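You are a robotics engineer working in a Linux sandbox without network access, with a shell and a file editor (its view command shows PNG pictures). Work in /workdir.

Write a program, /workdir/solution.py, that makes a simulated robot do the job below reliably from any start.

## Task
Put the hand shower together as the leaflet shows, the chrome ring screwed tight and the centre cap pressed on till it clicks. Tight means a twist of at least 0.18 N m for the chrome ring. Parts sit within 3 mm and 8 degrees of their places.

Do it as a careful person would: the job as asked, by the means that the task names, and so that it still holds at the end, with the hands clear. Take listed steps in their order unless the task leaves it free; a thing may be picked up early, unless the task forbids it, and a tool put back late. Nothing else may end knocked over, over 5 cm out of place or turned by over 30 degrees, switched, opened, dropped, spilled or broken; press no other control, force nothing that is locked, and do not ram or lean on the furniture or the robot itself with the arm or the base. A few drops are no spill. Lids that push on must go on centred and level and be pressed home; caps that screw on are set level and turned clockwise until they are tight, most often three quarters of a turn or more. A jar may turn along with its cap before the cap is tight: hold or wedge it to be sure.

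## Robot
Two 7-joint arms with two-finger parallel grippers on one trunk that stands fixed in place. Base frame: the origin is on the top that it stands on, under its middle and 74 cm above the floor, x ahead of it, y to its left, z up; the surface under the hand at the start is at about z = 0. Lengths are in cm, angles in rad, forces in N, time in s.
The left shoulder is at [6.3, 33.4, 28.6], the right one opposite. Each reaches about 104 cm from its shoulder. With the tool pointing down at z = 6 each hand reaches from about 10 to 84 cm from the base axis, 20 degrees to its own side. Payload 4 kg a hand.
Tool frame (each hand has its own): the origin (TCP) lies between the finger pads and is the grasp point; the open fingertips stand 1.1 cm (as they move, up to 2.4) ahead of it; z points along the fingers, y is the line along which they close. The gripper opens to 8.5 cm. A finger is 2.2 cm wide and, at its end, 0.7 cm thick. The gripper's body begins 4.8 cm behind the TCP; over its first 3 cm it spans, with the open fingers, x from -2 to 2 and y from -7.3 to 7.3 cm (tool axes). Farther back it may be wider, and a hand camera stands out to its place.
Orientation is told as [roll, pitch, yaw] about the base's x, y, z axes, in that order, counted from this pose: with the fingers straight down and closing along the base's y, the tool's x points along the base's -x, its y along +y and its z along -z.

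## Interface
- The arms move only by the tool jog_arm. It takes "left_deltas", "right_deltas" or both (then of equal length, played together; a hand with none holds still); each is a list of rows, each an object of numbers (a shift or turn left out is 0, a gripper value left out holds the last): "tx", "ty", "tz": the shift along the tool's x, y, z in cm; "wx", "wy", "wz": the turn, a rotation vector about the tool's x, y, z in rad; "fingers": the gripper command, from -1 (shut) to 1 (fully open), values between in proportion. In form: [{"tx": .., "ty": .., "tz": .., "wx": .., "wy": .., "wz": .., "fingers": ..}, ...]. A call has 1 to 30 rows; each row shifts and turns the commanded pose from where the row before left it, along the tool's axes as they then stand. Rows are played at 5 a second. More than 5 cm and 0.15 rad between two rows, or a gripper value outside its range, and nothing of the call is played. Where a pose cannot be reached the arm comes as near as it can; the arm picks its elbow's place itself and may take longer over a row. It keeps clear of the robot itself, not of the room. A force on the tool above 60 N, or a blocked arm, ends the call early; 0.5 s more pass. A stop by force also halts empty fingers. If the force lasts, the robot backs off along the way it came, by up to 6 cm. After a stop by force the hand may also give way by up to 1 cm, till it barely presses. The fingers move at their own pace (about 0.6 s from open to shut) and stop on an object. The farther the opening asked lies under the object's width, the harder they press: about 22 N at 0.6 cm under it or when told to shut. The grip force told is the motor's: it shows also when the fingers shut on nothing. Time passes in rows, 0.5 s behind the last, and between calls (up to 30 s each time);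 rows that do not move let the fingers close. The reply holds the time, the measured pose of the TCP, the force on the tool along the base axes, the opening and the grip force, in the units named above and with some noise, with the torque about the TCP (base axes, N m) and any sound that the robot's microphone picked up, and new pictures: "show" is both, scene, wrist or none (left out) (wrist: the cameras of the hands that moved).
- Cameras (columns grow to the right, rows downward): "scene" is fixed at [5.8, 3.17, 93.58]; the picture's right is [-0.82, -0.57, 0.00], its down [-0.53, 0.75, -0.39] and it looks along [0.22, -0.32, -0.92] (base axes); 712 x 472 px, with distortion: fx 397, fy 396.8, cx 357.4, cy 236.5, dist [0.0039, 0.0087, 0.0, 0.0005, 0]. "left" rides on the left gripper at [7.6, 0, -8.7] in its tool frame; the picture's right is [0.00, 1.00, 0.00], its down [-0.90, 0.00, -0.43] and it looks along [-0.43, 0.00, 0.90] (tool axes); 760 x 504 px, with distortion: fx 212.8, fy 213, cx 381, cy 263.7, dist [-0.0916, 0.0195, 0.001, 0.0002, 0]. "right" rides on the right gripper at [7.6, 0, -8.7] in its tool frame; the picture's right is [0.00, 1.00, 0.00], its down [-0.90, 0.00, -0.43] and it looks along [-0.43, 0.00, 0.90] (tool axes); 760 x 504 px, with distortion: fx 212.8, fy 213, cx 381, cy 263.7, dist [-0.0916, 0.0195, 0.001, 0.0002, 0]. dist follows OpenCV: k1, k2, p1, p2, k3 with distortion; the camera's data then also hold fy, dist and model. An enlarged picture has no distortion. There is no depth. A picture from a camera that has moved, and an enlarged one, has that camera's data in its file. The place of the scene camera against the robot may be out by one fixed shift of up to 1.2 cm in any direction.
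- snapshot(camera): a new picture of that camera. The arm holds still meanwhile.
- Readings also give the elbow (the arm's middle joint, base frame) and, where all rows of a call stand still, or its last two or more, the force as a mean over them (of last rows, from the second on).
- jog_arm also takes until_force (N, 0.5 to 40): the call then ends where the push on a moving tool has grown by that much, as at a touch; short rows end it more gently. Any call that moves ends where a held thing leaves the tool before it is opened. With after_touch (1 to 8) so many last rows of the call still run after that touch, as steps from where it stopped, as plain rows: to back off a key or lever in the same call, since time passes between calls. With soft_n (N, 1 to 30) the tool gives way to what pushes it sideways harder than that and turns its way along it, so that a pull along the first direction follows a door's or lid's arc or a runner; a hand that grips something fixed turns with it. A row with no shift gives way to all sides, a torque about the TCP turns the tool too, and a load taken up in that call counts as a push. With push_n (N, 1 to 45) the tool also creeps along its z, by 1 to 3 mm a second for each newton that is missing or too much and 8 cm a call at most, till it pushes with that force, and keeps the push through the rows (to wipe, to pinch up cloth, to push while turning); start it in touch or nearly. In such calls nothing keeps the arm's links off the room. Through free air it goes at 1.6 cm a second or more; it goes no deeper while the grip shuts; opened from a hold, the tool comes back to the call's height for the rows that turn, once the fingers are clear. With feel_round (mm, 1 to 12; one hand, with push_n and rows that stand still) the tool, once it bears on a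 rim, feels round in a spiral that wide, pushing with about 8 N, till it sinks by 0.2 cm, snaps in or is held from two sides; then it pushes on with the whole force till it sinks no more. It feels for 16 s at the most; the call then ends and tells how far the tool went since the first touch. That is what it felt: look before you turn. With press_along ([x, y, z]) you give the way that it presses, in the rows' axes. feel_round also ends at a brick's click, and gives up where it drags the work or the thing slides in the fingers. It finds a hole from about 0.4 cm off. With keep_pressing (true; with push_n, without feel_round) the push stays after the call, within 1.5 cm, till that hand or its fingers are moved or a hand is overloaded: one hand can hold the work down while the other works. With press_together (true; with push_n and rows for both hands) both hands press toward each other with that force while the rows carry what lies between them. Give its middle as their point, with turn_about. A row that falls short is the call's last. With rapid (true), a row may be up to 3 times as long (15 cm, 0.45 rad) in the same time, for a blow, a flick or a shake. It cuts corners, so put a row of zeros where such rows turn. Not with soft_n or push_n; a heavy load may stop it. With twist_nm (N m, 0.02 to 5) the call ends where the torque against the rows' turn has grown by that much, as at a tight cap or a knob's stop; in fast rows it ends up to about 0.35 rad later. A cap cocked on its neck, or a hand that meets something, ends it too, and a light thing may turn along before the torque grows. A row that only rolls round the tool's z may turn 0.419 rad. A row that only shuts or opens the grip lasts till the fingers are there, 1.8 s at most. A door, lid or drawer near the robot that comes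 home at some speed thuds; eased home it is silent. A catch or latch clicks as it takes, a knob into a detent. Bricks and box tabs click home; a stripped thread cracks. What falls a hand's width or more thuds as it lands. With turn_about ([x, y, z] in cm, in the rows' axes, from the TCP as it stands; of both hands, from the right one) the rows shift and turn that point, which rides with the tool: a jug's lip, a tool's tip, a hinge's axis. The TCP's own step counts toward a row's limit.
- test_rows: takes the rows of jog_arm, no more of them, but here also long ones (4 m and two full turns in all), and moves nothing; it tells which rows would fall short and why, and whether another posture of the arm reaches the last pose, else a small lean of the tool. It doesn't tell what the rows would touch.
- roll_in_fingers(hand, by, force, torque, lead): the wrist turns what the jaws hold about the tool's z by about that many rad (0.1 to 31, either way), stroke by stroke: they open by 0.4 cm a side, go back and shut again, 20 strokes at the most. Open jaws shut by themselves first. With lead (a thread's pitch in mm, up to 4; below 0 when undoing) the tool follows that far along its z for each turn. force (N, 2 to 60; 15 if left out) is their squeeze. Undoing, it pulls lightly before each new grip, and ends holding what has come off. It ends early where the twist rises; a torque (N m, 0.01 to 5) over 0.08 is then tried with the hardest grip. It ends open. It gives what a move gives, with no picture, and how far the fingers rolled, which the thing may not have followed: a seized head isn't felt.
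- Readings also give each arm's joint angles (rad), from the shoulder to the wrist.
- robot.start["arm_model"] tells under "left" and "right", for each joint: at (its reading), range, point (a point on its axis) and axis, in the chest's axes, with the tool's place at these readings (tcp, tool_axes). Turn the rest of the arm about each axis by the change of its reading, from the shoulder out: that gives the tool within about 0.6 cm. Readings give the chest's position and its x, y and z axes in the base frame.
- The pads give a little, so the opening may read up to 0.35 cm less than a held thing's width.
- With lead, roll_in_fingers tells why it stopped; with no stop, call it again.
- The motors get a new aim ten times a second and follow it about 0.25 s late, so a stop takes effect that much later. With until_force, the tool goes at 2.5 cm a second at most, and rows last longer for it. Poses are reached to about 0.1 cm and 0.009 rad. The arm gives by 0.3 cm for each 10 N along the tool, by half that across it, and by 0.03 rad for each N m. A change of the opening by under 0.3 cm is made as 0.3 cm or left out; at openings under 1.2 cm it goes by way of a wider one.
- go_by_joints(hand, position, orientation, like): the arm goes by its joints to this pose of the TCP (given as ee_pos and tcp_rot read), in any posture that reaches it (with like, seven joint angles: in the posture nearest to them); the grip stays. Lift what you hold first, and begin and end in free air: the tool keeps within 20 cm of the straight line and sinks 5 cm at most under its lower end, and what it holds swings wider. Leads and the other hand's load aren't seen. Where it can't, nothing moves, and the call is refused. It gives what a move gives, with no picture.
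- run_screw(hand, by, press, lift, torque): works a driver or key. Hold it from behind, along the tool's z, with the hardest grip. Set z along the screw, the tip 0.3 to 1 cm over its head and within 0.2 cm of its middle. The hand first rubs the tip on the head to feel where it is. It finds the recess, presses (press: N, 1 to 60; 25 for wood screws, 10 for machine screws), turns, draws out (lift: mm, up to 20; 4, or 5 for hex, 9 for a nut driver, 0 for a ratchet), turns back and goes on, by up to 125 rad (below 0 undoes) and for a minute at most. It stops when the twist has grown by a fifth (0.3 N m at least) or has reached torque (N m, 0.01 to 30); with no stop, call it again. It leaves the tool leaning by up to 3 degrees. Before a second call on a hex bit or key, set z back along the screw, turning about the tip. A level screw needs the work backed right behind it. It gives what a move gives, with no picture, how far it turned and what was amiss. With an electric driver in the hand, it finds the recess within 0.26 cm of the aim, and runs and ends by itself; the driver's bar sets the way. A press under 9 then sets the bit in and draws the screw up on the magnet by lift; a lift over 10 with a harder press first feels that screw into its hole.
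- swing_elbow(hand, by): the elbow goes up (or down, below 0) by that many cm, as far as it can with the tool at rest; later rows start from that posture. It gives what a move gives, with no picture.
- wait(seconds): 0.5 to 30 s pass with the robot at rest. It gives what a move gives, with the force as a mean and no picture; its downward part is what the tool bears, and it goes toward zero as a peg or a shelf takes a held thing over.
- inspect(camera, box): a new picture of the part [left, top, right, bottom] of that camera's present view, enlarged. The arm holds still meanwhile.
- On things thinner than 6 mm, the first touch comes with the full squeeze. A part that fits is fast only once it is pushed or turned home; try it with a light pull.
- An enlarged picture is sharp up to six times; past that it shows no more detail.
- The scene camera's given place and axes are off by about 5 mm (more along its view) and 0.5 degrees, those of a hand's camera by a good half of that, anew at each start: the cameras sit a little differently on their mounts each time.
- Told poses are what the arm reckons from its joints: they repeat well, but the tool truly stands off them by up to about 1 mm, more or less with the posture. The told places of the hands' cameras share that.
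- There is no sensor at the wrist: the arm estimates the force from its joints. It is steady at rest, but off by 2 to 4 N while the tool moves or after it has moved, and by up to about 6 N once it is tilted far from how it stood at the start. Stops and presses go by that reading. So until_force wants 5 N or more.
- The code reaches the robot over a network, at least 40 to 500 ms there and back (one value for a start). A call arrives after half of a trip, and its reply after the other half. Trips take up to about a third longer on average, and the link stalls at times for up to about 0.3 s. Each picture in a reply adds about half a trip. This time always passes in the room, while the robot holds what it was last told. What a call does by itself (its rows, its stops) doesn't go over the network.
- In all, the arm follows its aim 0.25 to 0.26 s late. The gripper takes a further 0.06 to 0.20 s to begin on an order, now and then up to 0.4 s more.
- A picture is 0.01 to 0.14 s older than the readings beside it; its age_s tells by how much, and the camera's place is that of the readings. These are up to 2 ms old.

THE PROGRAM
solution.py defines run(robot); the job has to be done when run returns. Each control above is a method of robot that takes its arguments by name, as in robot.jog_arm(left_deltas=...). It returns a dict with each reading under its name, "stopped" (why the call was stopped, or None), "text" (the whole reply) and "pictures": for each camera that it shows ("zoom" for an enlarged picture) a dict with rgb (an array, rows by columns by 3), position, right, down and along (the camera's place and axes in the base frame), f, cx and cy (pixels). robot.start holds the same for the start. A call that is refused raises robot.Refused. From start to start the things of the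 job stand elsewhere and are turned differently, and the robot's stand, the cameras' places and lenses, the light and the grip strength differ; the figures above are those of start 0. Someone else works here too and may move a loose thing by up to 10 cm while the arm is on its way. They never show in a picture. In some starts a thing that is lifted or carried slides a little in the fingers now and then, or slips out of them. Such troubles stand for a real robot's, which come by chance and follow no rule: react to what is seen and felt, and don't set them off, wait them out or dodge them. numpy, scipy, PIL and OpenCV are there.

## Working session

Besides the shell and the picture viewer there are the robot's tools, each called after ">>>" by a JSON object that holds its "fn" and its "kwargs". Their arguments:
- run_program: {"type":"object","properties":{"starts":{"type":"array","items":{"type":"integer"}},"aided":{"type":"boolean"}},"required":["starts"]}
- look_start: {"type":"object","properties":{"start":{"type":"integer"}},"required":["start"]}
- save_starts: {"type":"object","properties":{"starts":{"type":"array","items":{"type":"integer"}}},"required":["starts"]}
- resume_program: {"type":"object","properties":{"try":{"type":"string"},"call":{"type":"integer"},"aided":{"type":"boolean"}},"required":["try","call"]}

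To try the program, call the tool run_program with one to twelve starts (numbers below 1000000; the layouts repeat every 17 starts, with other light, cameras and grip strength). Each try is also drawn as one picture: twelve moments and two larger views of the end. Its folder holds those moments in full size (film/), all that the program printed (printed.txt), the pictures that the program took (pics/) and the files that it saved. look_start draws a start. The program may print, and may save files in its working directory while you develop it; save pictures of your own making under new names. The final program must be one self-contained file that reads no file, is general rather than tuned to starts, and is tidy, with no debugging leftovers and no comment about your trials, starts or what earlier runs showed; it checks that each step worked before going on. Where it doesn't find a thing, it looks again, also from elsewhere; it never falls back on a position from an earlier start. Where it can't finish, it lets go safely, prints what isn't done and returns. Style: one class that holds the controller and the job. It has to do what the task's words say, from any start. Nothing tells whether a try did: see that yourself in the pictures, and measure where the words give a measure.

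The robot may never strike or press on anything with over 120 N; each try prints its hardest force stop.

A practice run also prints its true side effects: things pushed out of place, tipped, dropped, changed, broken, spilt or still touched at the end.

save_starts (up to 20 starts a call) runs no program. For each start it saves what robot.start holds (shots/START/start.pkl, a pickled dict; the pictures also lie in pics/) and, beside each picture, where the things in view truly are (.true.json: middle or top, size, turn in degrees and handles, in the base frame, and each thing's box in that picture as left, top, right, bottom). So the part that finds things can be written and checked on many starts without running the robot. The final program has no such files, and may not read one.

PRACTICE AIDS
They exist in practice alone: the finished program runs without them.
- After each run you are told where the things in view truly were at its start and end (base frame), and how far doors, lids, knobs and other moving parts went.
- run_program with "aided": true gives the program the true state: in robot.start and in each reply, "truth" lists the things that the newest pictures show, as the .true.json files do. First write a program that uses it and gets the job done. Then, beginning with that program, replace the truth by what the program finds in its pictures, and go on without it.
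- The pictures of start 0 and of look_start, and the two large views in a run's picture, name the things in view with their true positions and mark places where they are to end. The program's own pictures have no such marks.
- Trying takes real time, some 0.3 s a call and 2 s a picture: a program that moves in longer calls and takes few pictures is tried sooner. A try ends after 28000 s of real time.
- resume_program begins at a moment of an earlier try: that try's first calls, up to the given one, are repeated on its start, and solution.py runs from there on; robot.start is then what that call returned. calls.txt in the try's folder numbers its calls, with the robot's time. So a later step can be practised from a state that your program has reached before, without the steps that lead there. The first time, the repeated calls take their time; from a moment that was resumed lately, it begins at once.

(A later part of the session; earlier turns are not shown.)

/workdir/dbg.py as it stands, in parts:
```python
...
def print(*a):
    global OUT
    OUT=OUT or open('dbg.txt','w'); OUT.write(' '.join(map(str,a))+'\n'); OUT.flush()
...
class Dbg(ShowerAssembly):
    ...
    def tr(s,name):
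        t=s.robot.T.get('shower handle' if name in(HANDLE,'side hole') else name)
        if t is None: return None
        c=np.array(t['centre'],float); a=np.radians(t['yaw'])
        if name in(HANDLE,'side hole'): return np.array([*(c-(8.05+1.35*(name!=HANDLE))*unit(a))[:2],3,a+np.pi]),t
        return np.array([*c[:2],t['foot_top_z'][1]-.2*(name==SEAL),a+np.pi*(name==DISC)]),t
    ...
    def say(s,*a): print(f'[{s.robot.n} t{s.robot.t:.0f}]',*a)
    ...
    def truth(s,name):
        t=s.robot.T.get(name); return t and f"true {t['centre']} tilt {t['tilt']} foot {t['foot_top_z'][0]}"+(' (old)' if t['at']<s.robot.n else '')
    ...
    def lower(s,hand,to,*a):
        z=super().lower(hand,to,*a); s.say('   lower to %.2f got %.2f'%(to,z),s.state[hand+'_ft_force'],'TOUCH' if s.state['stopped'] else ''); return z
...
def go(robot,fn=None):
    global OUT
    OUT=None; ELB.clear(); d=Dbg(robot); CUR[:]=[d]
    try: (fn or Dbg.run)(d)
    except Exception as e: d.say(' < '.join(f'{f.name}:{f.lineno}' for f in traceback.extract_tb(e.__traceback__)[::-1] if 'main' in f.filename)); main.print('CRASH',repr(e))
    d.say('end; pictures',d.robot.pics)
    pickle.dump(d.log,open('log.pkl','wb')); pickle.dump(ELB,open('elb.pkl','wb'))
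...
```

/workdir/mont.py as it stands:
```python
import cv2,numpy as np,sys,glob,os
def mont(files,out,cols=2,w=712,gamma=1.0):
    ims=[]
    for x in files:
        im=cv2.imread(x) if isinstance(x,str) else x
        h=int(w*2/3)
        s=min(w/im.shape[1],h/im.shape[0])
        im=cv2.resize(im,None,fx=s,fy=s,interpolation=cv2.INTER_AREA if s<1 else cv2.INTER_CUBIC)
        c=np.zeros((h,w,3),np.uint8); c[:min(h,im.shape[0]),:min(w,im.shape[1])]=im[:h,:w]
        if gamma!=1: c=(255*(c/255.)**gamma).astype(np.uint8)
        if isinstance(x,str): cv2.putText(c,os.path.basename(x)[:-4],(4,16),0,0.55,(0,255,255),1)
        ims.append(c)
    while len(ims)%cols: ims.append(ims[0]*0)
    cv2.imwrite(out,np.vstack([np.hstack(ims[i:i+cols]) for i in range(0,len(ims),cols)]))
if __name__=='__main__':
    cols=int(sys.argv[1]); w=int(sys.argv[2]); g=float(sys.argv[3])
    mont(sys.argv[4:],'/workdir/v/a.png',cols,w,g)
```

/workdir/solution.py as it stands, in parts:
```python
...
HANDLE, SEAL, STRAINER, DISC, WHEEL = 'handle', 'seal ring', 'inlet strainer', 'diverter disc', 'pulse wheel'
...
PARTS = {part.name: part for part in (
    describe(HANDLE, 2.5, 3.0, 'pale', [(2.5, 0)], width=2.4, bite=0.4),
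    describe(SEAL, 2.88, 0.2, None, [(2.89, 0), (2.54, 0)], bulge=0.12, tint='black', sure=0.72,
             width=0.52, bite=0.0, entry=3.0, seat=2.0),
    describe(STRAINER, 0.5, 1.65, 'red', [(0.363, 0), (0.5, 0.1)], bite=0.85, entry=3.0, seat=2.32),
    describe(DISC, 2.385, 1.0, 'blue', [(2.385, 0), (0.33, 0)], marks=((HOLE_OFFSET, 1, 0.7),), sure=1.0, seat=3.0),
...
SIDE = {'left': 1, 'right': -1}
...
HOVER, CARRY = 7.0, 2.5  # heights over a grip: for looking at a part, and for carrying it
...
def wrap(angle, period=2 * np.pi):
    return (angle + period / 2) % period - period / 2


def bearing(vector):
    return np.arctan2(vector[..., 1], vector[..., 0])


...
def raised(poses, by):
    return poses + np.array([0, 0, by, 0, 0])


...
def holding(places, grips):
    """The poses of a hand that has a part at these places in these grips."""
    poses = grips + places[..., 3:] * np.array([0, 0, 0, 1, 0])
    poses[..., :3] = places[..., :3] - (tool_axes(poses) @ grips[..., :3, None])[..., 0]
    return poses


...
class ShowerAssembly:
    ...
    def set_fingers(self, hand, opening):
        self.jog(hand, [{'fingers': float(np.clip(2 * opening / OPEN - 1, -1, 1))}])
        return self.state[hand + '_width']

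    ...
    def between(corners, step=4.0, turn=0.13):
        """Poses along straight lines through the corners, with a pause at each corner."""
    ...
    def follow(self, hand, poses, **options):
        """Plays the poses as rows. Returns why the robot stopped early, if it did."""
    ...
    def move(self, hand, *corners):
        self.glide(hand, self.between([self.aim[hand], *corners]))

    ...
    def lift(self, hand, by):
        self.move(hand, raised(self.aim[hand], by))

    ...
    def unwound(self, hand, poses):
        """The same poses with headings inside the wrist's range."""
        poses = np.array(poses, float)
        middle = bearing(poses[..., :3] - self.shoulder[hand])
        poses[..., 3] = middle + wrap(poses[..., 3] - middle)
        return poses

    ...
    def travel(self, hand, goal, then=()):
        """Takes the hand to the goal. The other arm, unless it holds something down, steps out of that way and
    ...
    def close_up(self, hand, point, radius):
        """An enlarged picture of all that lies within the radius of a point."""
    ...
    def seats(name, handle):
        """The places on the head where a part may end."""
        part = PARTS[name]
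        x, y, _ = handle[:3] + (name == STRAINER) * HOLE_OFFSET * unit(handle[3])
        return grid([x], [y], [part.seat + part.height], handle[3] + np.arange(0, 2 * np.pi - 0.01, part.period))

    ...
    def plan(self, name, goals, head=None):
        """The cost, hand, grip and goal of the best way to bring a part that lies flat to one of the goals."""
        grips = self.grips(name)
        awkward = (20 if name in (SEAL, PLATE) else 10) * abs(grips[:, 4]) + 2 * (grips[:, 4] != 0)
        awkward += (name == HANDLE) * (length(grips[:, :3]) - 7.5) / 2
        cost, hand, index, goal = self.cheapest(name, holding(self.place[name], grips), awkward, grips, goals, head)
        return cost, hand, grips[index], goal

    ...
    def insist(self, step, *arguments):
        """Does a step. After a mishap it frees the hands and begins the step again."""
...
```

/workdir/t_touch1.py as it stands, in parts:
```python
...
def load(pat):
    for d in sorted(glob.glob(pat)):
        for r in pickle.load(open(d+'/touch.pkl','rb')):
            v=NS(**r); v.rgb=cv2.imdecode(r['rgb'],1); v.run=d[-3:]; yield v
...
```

```bash
cd /workdir && cat > exp_track.py <<'E'
import numpy as np
def seal(r):
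    return [(t['centre'],t['tilt'],t['yaw']) for t in r.get('truth') or [] if t['name']=='seal ring']
def run(robot):
    s=robot.start
    print(s['time'],s['stopped'],s.get('heard'),[(s[h+'_ee_pos'],s[h+'_tcp_rot'],s[h+'_width']) for h in('left','right')],seal(s))
    for i in range(14):
        r=robot.snapshot(camera='scene'); print(r['time'],seal(r),r.get('heard'))
E
cp exp_track.py solution.py
```

```text
(no output)
```

>>> {"fn": "resume_program", "kwargs": {"try": "071_start175", "call": 95, "aided": true}}

```text
start 175: the program crashed; ended at 158 s after 1 calls; force stops 0; side effects: none; picture: runs/072_start175/film.png
truly, at the start (base frame, cm): shower handle middle [45.1, -11.6, 3.4], turned -6.0 degrees; seal ring middle [14.0, 6.0, 1.3], turned 0.0 degrees; inlet strainer middle [49.5, 10.1, 0.8], turned 117.0 degrees; diverter disc middle [28.4, -2.7, 0.5], turned 125.0 degrees; pulse wheel middle [40.5, 12.2, 0.5], turned 152.0 degrees; spray chamber middle [58.6, -1.7, 0.7], turned -94.0 degrees; nozzle plate middle [22.3, 6.6, 1.4], turned 2.0 degrees; chrome ring middle [60.8, 12.5, 1.8], turned -104.0 degrees; centre cap middle [61.8, -13.4, 0.6], turned 56.0 degrees; leaflet middle [45.9, 28.9, 13.3], turned 4.0 degrees
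truly, at the end (base frame, cm): 
156.7 stopped in row 8 (right hand): the held thing left the tool; the commanded pose is now the measured one thud [([50.15, 16.88, 32.0], [0.0, -0.002, 2.788], 8.51), ([23.16, -2.6, 9.13], [-0.003, 0.002, -1.852], 0.0)] [([2.3, -28.2, 2.9], 88, 38.0)]
Traceback (most recent call last):
  File "solution.py", line 8, in run
    r=robot.snapshot(camera='scene'); print(r['time'],seal(r),r.get('heard'))
                                            ~^^^^^^^^
KeyError: 'time'
```

```bash
cd /workdir && grep -n "SEAL" main.py | cut -c1-170; grep -h "grasp width 5\.[0-9]*" -B3 runs/*/dbg.txt | grep -A3 "RESCUE seal" | cut -c1-200 | head -30
```

```text
19:HANDLE, SEAL, STRAINER, DISC, WHEEL = 'handle', 'seal ring', 'inlet strainer', 'diverter disc', 'pulse wheel'
21:STEPS = (SEAL, STRAINER, DISC, WHEEL, CHAMBER, PLATE, RING, CAP)
22:SEARCH_ORDER = (DISC, CHAMBER, PLATE, HANDLE, RING, SEAL, WHEEL, STRAINER, CAP)
47:POST_TOP, RACK_TOP, SEAL_TOP = 6.7, 1.1, 2.4
49:SEAL_DROP = 1.1  # the seal ring is let go of this far over its seat
55:    describe(SEAL, 2.88, 0.2, None, [(2.89, 0), (2.54, 0)], bulge=0.12, tint='black', sure=0.72,
69:REVERSIBLE = (SEAL, STRAINER, DISC, WHEEL)
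343:        fixed += [] if {SEAL, PLATE} & set(skip) else [(x, y, 4.2, RACK_TOP - 0.3) for x, y in self.rack]
657:        if part.name not in (SEAL, PLATE):
772:        cell, height = 0.125, part.height + RACK_TOP * (part.name in (SEAL, PLATE))
948:        self.rack = [self.place[name][:2] for name in (SEAL, PLATE) if self.place[name][2] > RACK_TOP]
997:        offsets = {HANDLE: along, SEAL: (-2.6, 2.6)}
1003:        return np.column_stack([ahead * cos + up * sin, offset * (name == SEAL),
1047:        awkward = (20 if name in (SEAL, PLATE) else 10) * abs(grips[:, 4]) + 2 * (grips[:, 4] != 0)
1059:        part, by_wall, small = PARTS[name], name == SEAL and axis[2] > 0.35, PARTS[name].radius < 1
1066:        widths = np.sqrt(1 - along ** 2) * (2 * part.radius if name == SEAL and not by_wall else part.width)
1228:        load = self.grasp(hand, name, grip, width, 0.7 if name == SEAL and width > 1 else 0.35)
1259:                height = part.height + RACK_TOP * (name in (SEAL, PLATE) and centre[2] > 0.8 and over_rack)
1320:        seen = self.measure(view, PARTS[load.name], expected, 0.7, 0.58 if load.name == SEAL else 0.45)
1379:        pose[2] += SEAL_DROP * (name == SEAL)
1380:        high = self.lower(hand, pose[2] - 0.4 * (name != SEAL)) - pose[2]
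1382:            if high > (0.45 if feel else 0.2) and name != SEAL:
1394:        stands = [raised(pose, HOVER)] * (name not in (SEAL, STRAINER)) + [self.looking_down(hand, pose, head)]
1403:        if name == SEAL:  # dark all round, and close to the white neck
1416:        return seen if name != SEAL else self.press_seal() and (seen or self.seen_on_seat(name))
1420:        hand, pose = self.over_head(SEAL_TOP + fingertip(5.35))
1499:        if self.done and self.done[-1] not in (SEAL, RING) and not self.seen_on_seat(self.done[-1], askew=np.pi):
[161 t537] RESCUE seal ring [ 57.66 -55.84   2.92] tilt 90 true [57.6, -55.8, 2.9] tilt 90 foot -0.4 cost 2 right [ 4.62 -2.45 -0.3 ] w 5.8 end 1.26 [48. -8.]
[162 t541]      straighten left 6.2 -> 6.2 q3 0.95 -> 0.95 dt 4.5 calls 1 [ 0.07 -0.01 -0.04]
[166 t549]    lower to 4.62 got 4.57 [-0.8, 0.5, 0.3] 
[167 t550]   grasp width 5.25
```

```bash
cd /workdir && python3 - <<'E'
import pickle,glob
import numpy as np,cv2
from mont import mont
log=pickle.load(open('runs/070_start163/log.pkl','rb'))
ims=[]
for v in log:
    if any(k in v['by'] for k in('sight','take/','measure_load','locate_head','seen_on_seat')):
        ims.append(cv2.imdecode(v['rgb'],1)[...,::-1].copy()); print(v['n'],v['by'])
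    if len(ims)==6: break
mont(ims,'v/a.png',3,500)
E
```

```text
82 sight/close_up
84 take/close_up
96 locate_head/close_up
98 measure_load/close_up
108 seen_on_seat/close_up
116 seen_on_seat/close_up
```

View /workdir/v/a.png

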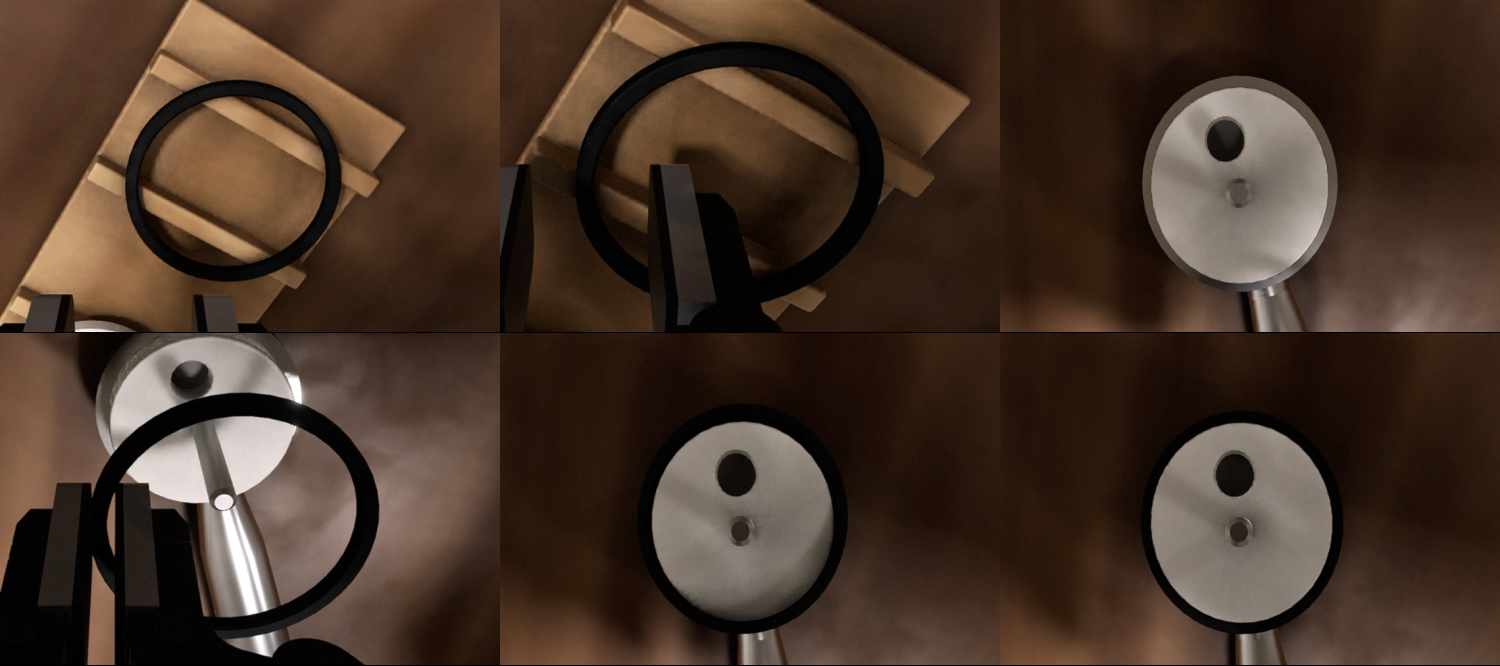

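```bash
cd /workdir && cat > exp_seal.py <<'E'
import sys; sys.path.insert(0,'/workdir')
import dbg
from dbg import *
SQUEEZE=0.4
old=ShowerAssembly.grips
def grips(name,*a,**k):
    if name!=SEAL: return old(name,*a,**k)
    g=old(name,*a,**k); g[:,1]=0; return g
def fn(s):
    PARTS[SEAL].width=5.76
    s.grips=grips
    grasp=s.grasp
    def g2(hand,name,grip,expected,play):
        if name!=SEAL: return grasp(hand,name,grip,expected,play)
        r=grasp(hand,name,grip,expected+0.6-SQUEEZE,0.9); s.say('GRIP',r.width,s.state[hand+'_finger_force'],s.truth(SEAL)); return r
    s.grasp=g2
    rel=s.release
    def r2(hand):
        s.say('before release',s.truth(SEAL),s.state[hand+'_width']); rel(hand); s.say('after release',s.truth(SEAL))
    s.release=r2
    cl=s.check_load
    def c2(hand):
        try: cl(hand)
        except RuntimeError:
            s.say('FELL',s.truth(SEAL)); s.robot.wait(seconds=3); s.say('FELL',s.truth(SEAL)); raise
    s.check_load=c2
    s.insist(s.survey)
    for hand in SIDE: s.insist(s.calibrate,hand)
    main.ATTEMPTS=2
    s.insist(s.fit_next)
def run(robot): go(robot,fn)
E
cp exp_seal.py solution.py
```

```text
(no output)
```

>>> {"fn": "run_program", "kwargs": {"starts": [175,163], "aided": true}}

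```text
start 175: the program ran to its end; ended at 370 s after 189 calls; force stops 0; side effects: none; picture: runs/073_start175/film.png
truly, at the start (base frame, cm): shower handle middle [45.1, -11.6, 3.4], turned -6.0 degrees; seal ring middle [14.0, 6.0, 1.3], turned 0.0 degrees; inlet strainer middle [49.5, 10.1, 0.8], turned 117.0 degrees; diverter disc middle [28.4, -2.7, 0.5], turned 125.0 degrees; pulse wheel middle [40.5, 12.2, 0.5], turned 152.0 degrees; spray chamber middle [58.6, -1.7, 0.7], turned -94.0 degrees; nozzle plate middle [22.3, 6.6, 1.4], turned 2.0 degrees; chrome ring middle [60.8, 12.5, 1.8], turned -104.0 degrees; centre cap middle [61.8, -13.4, 0.6], turned 56.0 degrees; leaflet middle [45.9, 28.9, 13.3], turned 4.0 degrees
truly, at the end (base frame, cm): shower handle middle [45.1, -11.6, 3.4], turned -6.0 degrees; seal ring middle [13.9, 6.0, 1.3], turned 1.0 degrees; inlet strainer middle [49.5, 10.1, 0.8], turned 117.0 degrees; diverter disc middle [28.4, -2.7, 0.5], turned 125.0 degrees; pulse wheel middle [40.5, 12.2, 0.5], turned 152.0 degrees; spray chamber middle [58.6, -1.7, 0.7], turned -94.0 degrees; nozzle plate middle [22.3, 6.6, 1.4], turned 2.0 degrees; chrome ring middle [60.8, 12.5, 1.8], turned -104.0 degrees; centre cap middle [61.8, -13.4, 0.6], turned 56.0 degrees; leaflet middle [45.9, 28.9, 13.3], turned 4.0 degrees
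CRASH RuntimeError('too many mishaps in one step')

start 163: the program ran to its end; ended at 265 s after 170 calls; force stops 0; side effects: none; picture: runs/073_start163/film.png
truly, at the start (base frame, cm): shower handle middle [27.8, -27.2, 3.4], turned 158.0 degrees; seal ring middle [17.7, 19.0, 1.3], turned -47.0 degrees; inlet strainer middle [8.4, 3.0, 0.8], turned 144.0 degrees; diverter disc middle [19.6, 2.7, 0.5], turned 115.0 degrees; pulse wheel middle [44.1, -2.0, 0.5], turned -90.0 degrees; spray chamber middle [31.8, -6.7, 0.7], turned 10.0 degrees; nozzle plate middle [23.3, 13.4, 1.4], turned -45.0 degrees; chrome ring middle [55.8, -16.7, 1.8], turned 27.0 degrees; centre cap middle [50.7, -31.1, 0.6], turned 29.0 degrees; leaflet middle [56.0, 15.5, 13.3], turned -47.0 degrees
truly, at the end (base frame, cm): shower handle middle [27.8, -27.2, 3.4], turned 158.0 degrees; seal ring middle [17.8, 19.2, 1.3], turned -49.0 degrees; diverter disc middle [19.6, 2.7, 0.5], turned 115.0 degrees; pulse wheel middle [44.1, -2.0, 0.5], turned -90.0 degrees; spray chamber middle [31.8, -6.7, 0.7], turned 10.0 degrees; nozzle plate middle [23.3, 13.4, 1.4], turned -45.0 degrees; chrome ring middle [55.8, -16.7, 1.8], turned 27.0 degrees; centre cap middle [50.7, -31.1, 0.6], turned 29.0 degrees
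CRASH RuntimeError('too many mishaps in one step')
```

```bash
cd /workdir && for s in 175 163; do echo == $s; sed -n '/=== fit/,$p' runs/073_start$s/dbg.txt | grep -v "straighten\|overlook\|parking" | cut -c1-200 | head -40; done
```

```text
== 175
[85 t137] === fit seal ring
[85 t137] take right seal ring [0.   0.   1.76 0.52 0.  ]
[90 t149]    sight seal ring [0.99, 0.75, 0.99] [14.04  6.06  1.3   0.  ] moved 0.46 err [0.04 0.06 0.   0.  ] tilt 0
[93 t154]    lower to 3.16 got 3.17 [-0.2, 0.3, 1.6] 
[95 t157]   grasp width 5.47
[95 t157] GRIP 5.47 1.2 true [14.0, 6.1, 1.3] tilt 0 foot 1.1
[95 t157]  took [0.   0.   1.8  0.52 0.  ] 5.47 [14.04  6.06  3.06  0.52  0.  ] [1.9, -0.4, 3.6]
[98 t161]    locate_head handle [0.98, 0.99] [ 37.13 -10.75   3.     3.09] moved 0.16 err [0.04 0.01 0.   3.  ] tilt 0
[98 t161]    locate_head side hole [0.98] [ 35.77 -10.62   3.     0.  ] moved 0.06 err [ 0.02 -0.    0.    0.  ] tilt 0
[100 t164]    measure_load seal ring [0.14] None [ 37.2  -10.63   7.39  -0.09] 
PRINT Mishap: the seal ring has shifted in the fingers. measure_load:1322 < line_up:1333 < put_on:1378 < bring:1520 < fit_next:1526 < insist:1555
[100 t164] free_hands {}
[103 t169] set_down right [48.   0.   0.2  0. ]
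[105 t176]    lower to 1.70 got 2.01 [-1.7, 0.1, 1.0] TOUCH
[105 t176] before release true [13.9, 6.2, 1.3] tilt 0 foot 1.1 5.44
[108 t180] after release true [13.9, 6.2, 1.3] tilt 0 foot 1.1
[108 t180] === fit seal ring
[110 t184]    lies_flat seal ring [0.69] [ 37.19 -10.73   2.2    3.04] moved 0.06 err [ 23.29 -16.93   0.9    0.  ] tilt 0
[110 t184]   seat seal ring False NOTSEATED true [13.9, 6.2, 1.3] tilt 0 foot 1.1
[113 t191]    lower to 5.85 got 5.76 [0.3, -0.5, 1.6] 
[119 t200]    lower to 4.35 got 4.35 [-0.9, -0.9, 0.7] 
[122 t203]    lies_flat seal ring [0.66] [ 37.15 -10.75   2.2    3.04] moved 0.02 err [ 23.25 -16.95   0.9    0.  ] tilt 0
[122 t203]   seat seal ring False NOTSEATED true [13.9, 6.2, 1.3] tilt 0 foot 1.1
[131 t218]   POSE seal ring 0.41 [61.31 12.41  1.56] [0.38 0.38 0.84] guess [61.96 14.34  1.3 ] true [13.9, 6.2, 1.3] tilt 0 foot 1.1
[131 t218]   POSE seal ring 0.43 [61.42 12.58  2.05] [-0.4  -0.1  -0.91] guess [61.96 14.34  1.3 ] true [13.9, 6.2, 1.3] tilt 0 foot 1.1
[131 t218]   POSE seal ring 0.43 [60.77 12.56 -0.16] [0.04 0.02 1.  ] guess [61.96 14.34  1.3 ] true [13.9, 6.2, 1.3] tilt 0 foot 1.1
[145 t256]   POSE seal ring 0.23 [ 19.34 -15.51   2.54] [ 0.03  0.99 -0.14] guess [ 22.46 -19.91   1.3 ] true [13.9, 6.2, 1.3] tilt 0 foot 1.1
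[145 t256]   POSE seal ring 0.24 [ 19.33 -15.51   2.49] [-0.03 -0.99  0.14] guess [ 22.46 -19.91   1.3 ] true [13.9, 6.2, 1.3] tilt 0 foot 1.1
[145 t256]   POSE seal ring 0.18 [ 20.93 -16.02   3.05] [ 0.01 -1.   -0.02] guess [ 22.46 -19.91   1.3 ] true [13.9, 6.2, 1.3] tilt 0 foot 1.1
[152 t277]   POSE seal ring 0.45 [ 36.75 -10.41   2.05] [ 0.06 -0.   -1.  ] guess [ 36.46 -11.04   1.3 ] true [13.9, 6.2, 1.3] tilt 0 foot 1.1
[152 t277]   POSE seal ring 0.45 [ 36.84 -10.39   1.83] [ 0.15  0.33 -0.93] guess [ 36.46 -11.04   1.3 ] true [13.9, 6.2, 1.3] tilt 0 foot 1.1
[152 t277]   POSE seal ring 0.47 [ 36.87 -10.92   2.3 ] [ 0.05  0.32 -0.95] guess [ 36.46 -11.04   1.3 ] true [13.9, 6.2, 1.3] tilt 0 foot 1.1
[159 t298]   POSE seal ring 0.44 [60.92 11.8   1.83] [ 0.03  0.37 -0.93] guess [59.84 11.59  1.3 ] true [13.9, 6.2, 1.3] tilt 0 foot 1.1
[159 t298]   POSE seal ring 0.44 [60.91 11.81  1.84] [ 0.04  0.37 -0.93] guess [59.84 11.59  1.3 ] true [13.9, 6.2, 1.3] tilt 0 foot 1.1
[159 t298]   POSE seal ring 0.44 [60.89 11.83  1.93] [-0.02 -0.38  0.92] guess [59.84 11.59  1.3 ] true [13.9, 6.2, 1.3] tilt 0 foot 1.1
[176 t346]   POSE seal ring 1.33 [13.96  6.34  1.28] [-0.   -0.02  1.  ] guess [13.85  6.35  1.3 ] true [13.9, 6.2, 1.3] tilt 0 foot 1.1
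[176 t346]    lies_flat seal ring [0.94] [13.93  6.36  1.3   0.  ] moved 0.03 err [0.03 0.16 0.   0.  ] tilt 0
[176 t346]    lies_flat seal ring [0.95] [13.99  6.34  1.3   0.  ] moved 0.03 err [0.09 0.14 0.   0.  ] tilt 0
[176 t346]    lies_flat seal ring [0.95] [13.97  6.29  1.3   0.  ] moved 0.06 err [0.07 0.09 0.   0.  ] tilt 0
[176 t346] RECOVERED seal ring [13.96  6.33  1.3   0.  ] true [13.9, 6.2, 1.3] tilt 0 foot 1.1
== 163
[79 t95] === fit seal ring
[79 t95] take right seal ring [0.   0.   1.76 5.76 0.  ]
[91 t123]    sight seal ring [0.96, 0.73, 0.96] [17.82 19.03  1.3   0.  ] moved 0.13 err [0.12 0.03 0.   0.  ] tilt 0
[94 t126]    lower to 3.16 got 3.11 [-1.3, 0.3, 2.3] 
[96 t129]   grasp width 5.28
[96 t129] GRIP 5.28 1.5 true [17.8, 19.1, 1.3] tilt 0 foot 1.1
[96 t129]  took [-0.02  0.    1.93  5.76  0.  ] 5.28 [17.82 19.03  3.06 -0.52  0.  ] [-0.3, 0.1, 3.7]
[100 t136]    locate_head handle [0.93, 0.98] [ 35.35 -30.27   3.     5.92] moved 0.11 err [ 0.08 -0.06  0.    1.  ] tilt 0
[100 t136]    locate_head side hole [0.97] [ 36.57 -30.78   3.     0.  ] moved 0.04 err [ 0.06 -0.06  0.    0.  ] tilt 0
[102 t138]    measure_load seal ring [0.03] None [ 35.19 -30.4    7.4   -6.15] 
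PRINT Mishap: the seal ring has shifted in the fingers. measure_load:1322 < line_up:1333 < put_on:1378 < bring:1520 < fit_next:1526 < insist:1555
[102 t138] free_hands {}
[105 t141] set_down right [ 44.   -12.     0.2    1.05]
[107 t149]    lower to 1.83 got 2.08 [-0.7, 0.2, 2.1] TOUCH
[107 t149] before release true [17.8, 19.2, 1.3] tilt 0 foot 1.1 5.52
[110 t152] after release true [17.8, 19.2, 1.3] tilt 0 foot 1.1
[110 t152] === fit seal ring
[113 t156]    lies_flat seal ring [0.61] [ 35.4  -30.29   2.2    5.89] moved 0.05 err [ 17.6  -49.49   0.9    0.  ] tilt 0
[113 t156]   seat seal ring False NOTSEATED true [17.8, 19.2, 1.3] tilt 0 foot 1.1
[116 t162]    lower to 5.85 got 5.72 [-1.0, 0.1, 2.3] 
[119 t166]    lower to 4.35 got 4.36 [0.0, 0.0, 1.4] 
[122 t169]    lies_flat seal ring [0.66] [ 35.37 -30.31   2.2    5.89] moved 0.04 err [ 17.57 -49.51   0.9    0.  ] tilt 0
[122 t169]   seat seal ring False NOTSEATED true [17.8, 19.2, 1.3] tilt 0 foot 1.1
[132 t182]   POSE seal ring 0.37 [ 55.79 -17.32   2.53] [ 0.06  0.35 -0.94] guess [ 58.12 -16.52   1.3 ] true [17.8, 19.2, 1.3] tilt 0 foot 1.1
[132 t182]   POSE seal ring 0.34 [ 55.88 -17.24   2.28] [ 0.7  -0.08  0.71] guess [ 58.12 -16.52   1.3 ] true [17.8, 19.2, 1.3] tilt 0 foot 1.1
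[132 t182]   POSE seal ring 0.36 [ 56.09 -17.22   2.34] [ 0.36 -0.32  0.88] guess [ 58.12 -16.52   1.3 ] true [17.8, 19.2, 1.3] tilt 0 foot 1.1
[152 t236]   POSE seal ring 1.26 [17.85 19.22  1.27] [ 0.01  0.   -1.  ] guess [17.75 18.98  1.3 ] true [17.8, 19.2, 1.3] tilt 0 foot 1.1
[152 t236]    lies_flat seal ring [0.92] [17.83 19.24  1.3   0.  ] moved 0.03 err [0.03 0.04 0.   0.  ] tilt 0
[152 t236]    lies_flat seal ring [0.96] [17.81 19.21  1.3   0.  ] moved 0.04 err [0.01 0.01 0.   0.  ] tilt 0
[152 t236]    lies_flat seal ring [0.95] [17.86 19.21  1.3   0.  ] moved 0.02 err [0.06 0.01 0.   0.  ] tilt 0
[152 t236] RECOVERED seal ring [17.83 19.22  1.3   0.  ] true [17.8, 19.2, 1.3] tilt 0 foot 1.1
[152 t236] take right seal ring [0.   0.   1.76 5.76 0.  ]
[158 t249]    sight seal ring [0.96, 0.74, 0.96] [17.85 19.21  1.3   0.  ] moved 0.02 err [0.05 0.01 0.   0.  ] tilt 0
[161 t252]    lower to 3.16 got 3.17 [-0.8, 0.6, 2.0] 
[164 t256]   grasp width 5.47
[164 t256] GRIP 5.47 1.3 true [17.9, 19.4, 1.3] tilt 0 foot 1.1
[164 t256]  took [-0.01  0.    1.9   5.76  0.  ] 5.47 [17.85 19.21  3.06 -0.52  0.  ] [0.6, -0.4, 3.4]
[168 t263]    locate_head handle [0.93, 0.98] [ 35.32 -30.28   3.     5.89] moved 0.02 err [ 0.06 -0.06  0.   -0.47] tilt 0
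[168 t263]    locate_head side hole [0.96] [ 36.59 -30.8    3.     0.  ] moved 0.02 err [ 0.07 -0.08  0.    0.  ] tilt 0
[170 t265]    measure_load seal ring [0.03] None [ 35.36 -30.21   7.52  -6.15] 
```

```bash
cd /workdir && cat > exp_seal2.py <<'E'
import sys; sys.path.insert(0,'/workdir')
import dbg
from dbg import *
def fn(s):
    s.insist(s.survey)
    PARTS[SEAL].width=5.76
    old=s.grips
    def grips(name,*a,**k):
        g=old(name,*a,**k)
        if name==SEAL: g[:,1]=0
        return g
    s.grips=grips
    cost,hand,grip,_=s.plan(SEAL,s.seats(SEAL,s.place[HANDLE]),s.place[HANDLE])
    for k,(sq,turn) in enumerate(((0.4,0),(0.8,0),(1.2,0),(0.5,1),(0.9,1))):
        place=s.tr(SEAL)[0]; place[3]=0
        if turn:
            a=bearing(s.rack[0]-s.rack[1]); grip[3]=grip[3]+wrap(a+np.pi/2-grip[3],np.pi)
        pose=s.unwound(hand,holding(place,grip))
        s.place.pop(SEAL,None)
        s.travel(hand,raised(pose,HOVER)); s.set_fingers(hand,7.3)
        s.move(hand,raised(pose,1)); s.lower(hand,pose[2]-0.1*turn,0.2)
        w=s.set_fingers(hand,5.76-sq); s.say('GRIP',sq,w,s.state[hand+'_finger_force'],s.truth(SEAL))
        v=s.close_up(hand,place,4.5); cv2.imwrite(f'g{k}a.png',v.rgb[...,::-1])
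        s.lift(hand,2.5); s.say('LIFTED',s.state[hand+'_width'],s.state[hand+'_finger_force'],s.truth(SEAL))
        v=s.close_up(hand,place+[0,0,2.5,0],4.5); cv2.imwrite(f'g{k}b.png',v.rgb[...,::-1]); s.say('LIFTED',s.truth(SEAL))
        s.lower(hand,pose[2]+0.1); s.set_fingers(hand,7); s.lift(hand,5); s.close_up(hand,place,4.5); s.say('DOWN',s.truth(SEAL))
def run(robot): go(robot,fn)
E
cp exp_seal2.py solution.py
```

```text
(no output)
```

>>> {"fn": "run_program", "kwargs": {"starts": [171], "aided": true}}

```text
start 171: the program ran to its end; ended at 77 s after 67 calls; force stops 0; side effects: shower seal is still touched; picture: runs/074_start171/film.png
truly, at the start (base frame, cm): shower handle middle [44.1, -10.8, 3.4], turned -165.0 degrees; seal ring middle [46.0, 16.0, 1.3], turned -90.0 degrees; inlet strainer middle [55.3, 9.0, 0.8], turned -61.0 degrees; diverter disc middle [26.3, 23.2, 0.5], turned -17.0 degrees; pulse wheel middle [37.8, -1.3, 0.5], turned 162.0 degrees; spray chamber middle [27.7, -25.8, 0.7], turned 46.0 degrees; nozzle plate middle [45.5, 8.4, 1.4], turned -90.0 degrees; chrome ring middle [44.0, -34.0, 1.8], turned -101.0 degrees; centre cap middle [22.1, -7.9, 0.6], turned -167.0 degrees; leaflet middle [67.7, -13.7, 13.3], turned -90.0 degrees
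truly, at the end (base frame, cm): shower handle middle [44.1, -10.8, 3.4], turned -165.0 degrees; seal ring middle [45.9, 16.1, 1.3], turned -92.0 degrees; inlet strainer middle [55.3, 9.0, 0.8], turned -61.0 degrees; diverter disc middle [26.3, 23.2, 0.5], turned -17.0 degrees; pulse wheel middle [37.8, -1.3, 0.5], turned 162.0 degrees; spray chamber middle [27.7, -25.8, 0.7], turned 46.0 degrees; nozzle plate middle [45.5, 8.4, 1.4], turned -90.0 degrees; chrome ring middle [44.0, -34.0, 1.8], turned -101.0 degrees; centre cap middle [22.1, -7.9, 0.6], turned -167.0 degrees; leaflet middle [67.7, -13.7, 13.3], turned -90.0 degrees
CRASH RuntimeError('the left hand did not get where it was sent (stopped in row 2 (left hand): the held thing left t
```

```bash
cd /workdir && d=$(ls -d runs/074_*); grep "GRIP\|LIFTED\|DOWN\|lower\|PRINT\|STOPPED" $d/dbg.txt | cut -c1-200; python3 mont.py 4 400 0.8 $d/g?[ab].png
```

```text
[39 t45]    lower to 3.06 got 3.11 [1.5, 0.3, 1.4] 
[40 t46] GRIP 0.4 5.47 1.1 true [46.0, 16.0, 1.3] tilt 0 foot 1.1
[42 t48] LIFTED 5.44 0.0 true [46.0, 16.1, 1.3] tilt 0 foot 1.1
[43 t48] LIFTED true [46.0, 16.1, 1.3] tilt 0 foot 1.1
[44 t52]    lower to 3.16 got 3.49 [0.7, 0.8, 1.3] TOUCH
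[47 t54] DOWN true [46.0, 16.1, 1.3] tilt 0 foot 1.1
[51 t60]    lower to 3.06 got 3.04 [1.1, 2.1, -0.2] 
[52 t61] GRIP 0.8 4.99 1.3 true [46.0, 16.1, 1.3] tilt 0 foot 1.1
[54 t62] LIFTED 4.93 0.1 true [46.1, 16.0, 1.3] tilt 0 foot 1.1
[55 t62] LIFTED true [46.1, 16.0, 1.3] tilt 0 foot 1.1
[56 t66]    lower to 3.16 got 3.61 [0.6, 0.3, 1.1] TOUCH
[59 t68] DOWN true [46.1, 16.0, 1.3] tilt 0 foot 1.1
[63 t74]    lower to 3.06 got 3.04 [0.7, 0.8, 1.1] 
[64 t75] GRIP 1.2 4.74 2.1 true [46.1, 16.0, 1.3] tilt 0 foot 1.1
   [66] STOPPED stopped in row 2 (left hand): the held thing left the tool; the commanded pose is now the measured one
PRINT CRASH RuntimeError('the left hand did not get where it was sent (stopped in row 2 (left hand): the held thing left the tool; the commanded pose is now the measured one)') glide:251 < move:254 < 
```

View /workdir/v/a.png

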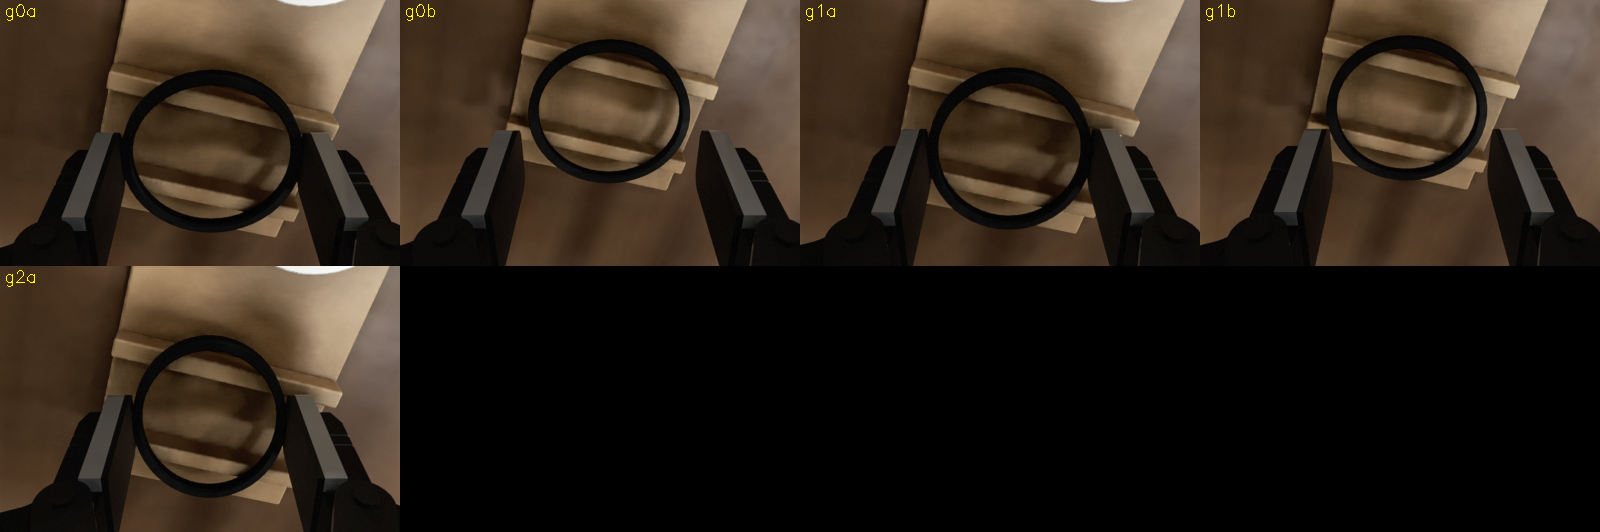

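```bash
cd /workdir && python3 - <<'E'
s=open('exp_seal2.py').read()
s=s.replace("((0.4,0),(0.8,0),(1.2,0),(0.5,1),(0.9,1))","((0.4,3),(0.4,6),(0.7,6),(1.0,6),(0.7,3))")
s=s.replace("grip[3]=grip[3]+wrap(a+np.pi/2-grip[3],np.pi)","grip[3]=grip[3]+wrap(a-grip[3],np.pi)")
s=s.replace("s.lower(hand,pose[2]-0.1*turn,0.2)","z=s.lower(hand,pose[2]-0.1*turn,0.2)")
s=s.replace("s.lift(hand,2.5); s.say","s.follow(hand,s.between([s.aim[hand],raised(s.aim[hand],2.5)])); s.say")
s=s.replace("s.lower(hand,pose[2]+0.1); s.set","s.lower(hand,z+0.05); s.set")
open('exp_seal2.py','w').write(s)
E
cp exp_seal2.py solution.py
```

```text
(no output)
```

>>> {"fn": "run_program", "kwargs": {"starts": [171], "aided": true}}

```text
start 171: the program ran to its end; ended at 111 s after 97 calls; force stops 0; side effects: none; picture: runs/075_start171/film.png
truly, at the start (base frame, cm): shower handle middle [44.1, -10.8, 3.4], turned -165.0 degrees; seal ring middle [46.0, 16.0, 1.3], turned -90.0 degrees; inlet strainer middle [55.3, 9.0, 0.8], turned -61.0 degrees; diverter disc middle [26.3, 23.2, 0.5], turned -17.0 degrees; pulse wheel middle [37.8, -1.3, 0.5], turned 162.0 degrees; spray chamber middle [27.7, -25.8, 0.7], turned 46.0 degrees; nozzle plate middle [45.5, 8.4, 1.4], turned -90.0 degrees; chrome ring middle [44.0, -34.0, 1.8], turned -101.0 degrees; centre cap middle [22.1, -7.9, 0.6], turned -167.0 degrees; leaflet middle [67.7, -13.7, 13.3], turned -90.0 degrees
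truly, at the end (base frame, cm): shower handle middle [44.1, -10.8, 3.4], turned -165.0 degrees; seal ring middle [46.0, 16.0, 1.3], turned -94.0 degrees; inlet strainer middle [55.3, 9.0, 0.8], turned -61.0 degrees; diverter disc middle [26.3, 23.2, 0.5], turned -17.0 degrees; pulse wheel middle [37.8, -1.3, 0.5], turned 162.0 degrees; spray chamber middle [27.7, -25.8, 0.7], turned 46.0 degrees; nozzle plate middle [45.5, 8.4, 1.4], turned -90.0 degrees; chrome ring middle [44.0, -34.0, 1.8], turned -101.0 degrees; centre cap middle [22.1, -7.9, 0.6], turned -167.0 degrees; leaflet middle [67.7, -13.7, 13.3], turned -90.0 degrees
```

```bash
cd /workdir && d=$(ls -d runs/075_*); grep "GRIP\|LIFTED\|DOWN\|lower\|PRINT\|STOPPED" $d/dbg.txt | cut -c1-200; python3 mont.py 4 400 0.8 $d/g?[ab].png
```

```text
[41 t46]    lower to 2.76 got 2.74 [1.5, 1.4, 1.2] 
[42 t48] GRIP 0.4 5.44 0.8 true [46.0, 16.0, 1.3] tilt 0 foot 1.1
[44 t49] LIFTED 5.41 0.0 true [46.0, 16.0, 1.3] tilt 0 foot 1.1
[45 t49] LIFTED true [46.0, 16.0, 1.3] tilt 0 foot 1.1
[46 t53]    lower to 2.79 got 3.50 [1.2, 1.3, 2.8] TOUCH
[49 t55] DOWN true [46.0, 16.0, 1.3] tilt 0 foot 1.1
[53 t61]    lower to 2.46 got 2.46 [2.2, 1.3, -0.3] 
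[54 t62] GRIP 0.4 5.44 0.7 true [46.0, 15.9, 1.3] tilt 0 foot 1.1
[56 t63] LIFTED 5.44 0.6 true [46.0, 16.0, 3.5] tilt 1 foot 3.2
[57 t63] LIFTED true [46.0, 16.0, 3.5] tilt 1 foot 3.2
[58 t67]    lower to 2.51 got 3.49 [1.2, 0.8, 1.1] TOUCH
[61 t69] DOWN true [46.0, 16.0, 1.3] tilt 0 foot 1.1
[65 t75]    lower to 2.46 got 2.46 [0.7, 0.9, -0.3] 
[66 t76] GRIP 0.7 5.15 0.6 true [46.0, 16.0, 1.3] tilt 0 foot 1.1
[68 t77] LIFTED 5.12 0.1 true [46.0, 16.0, 1.4] tilt 2 foot 1.1
[69 t77] LIFTED true [46.0, 16.0, 1.3] tilt 0 foot 1.1
[70 t80]    lower to 2.51 got 3.57 [1.0, 1.2, 1.9] TOUCH
[73 t83] DOWN true [46.0, 16.0, 1.3] tilt 0 foot 1.1
[77 t89]    lower to 2.46 got 2.50 [2.2, 0.7, 0.7] 
[78 t90] GRIP 1.0 4.86 1.5 true [46.1, 16.0, 1.3] tilt 0 foot 1.1
[80 t91] LIFTED 4.86 1.3 true [46.0, 16.0, 3.1] tilt 0 foot 2.9
[81 t91] LIFTED true [46.0, 16.0, 3.0] tilt 0 foot 2.8
[82 t94]    lower to 2.55 got 3.66 [1.4, 1.7, 1.5] TOUCH
[85 t97] DOWN true [46.0, 16.0, 1.3] tilt 0 foot 1.1
[89 t102]    lower to 2.76 got 2.70 [1.1, 0.2, -0.4] 
[90 t104] GRIP 0.7 4.99 1.4 true [46.0, 16.0, 1.3] tilt 0 foot 1.1
[92 t106] LIFTED 5.12 1.3 true [46.0, 16.0, 3.3] tilt 0 foot 3.1
[93 t106] LIFTED true [46.0, 16.0, 3.2] tilt 0 foot 3.0
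[94 t109]    lower to 2.75 got 3.59 [2.5, 1.3, 0.7] TOUCH
[97 t111] DOWN true [46.0, 16.0, 1.3] tilt 0 foot 1.1
```

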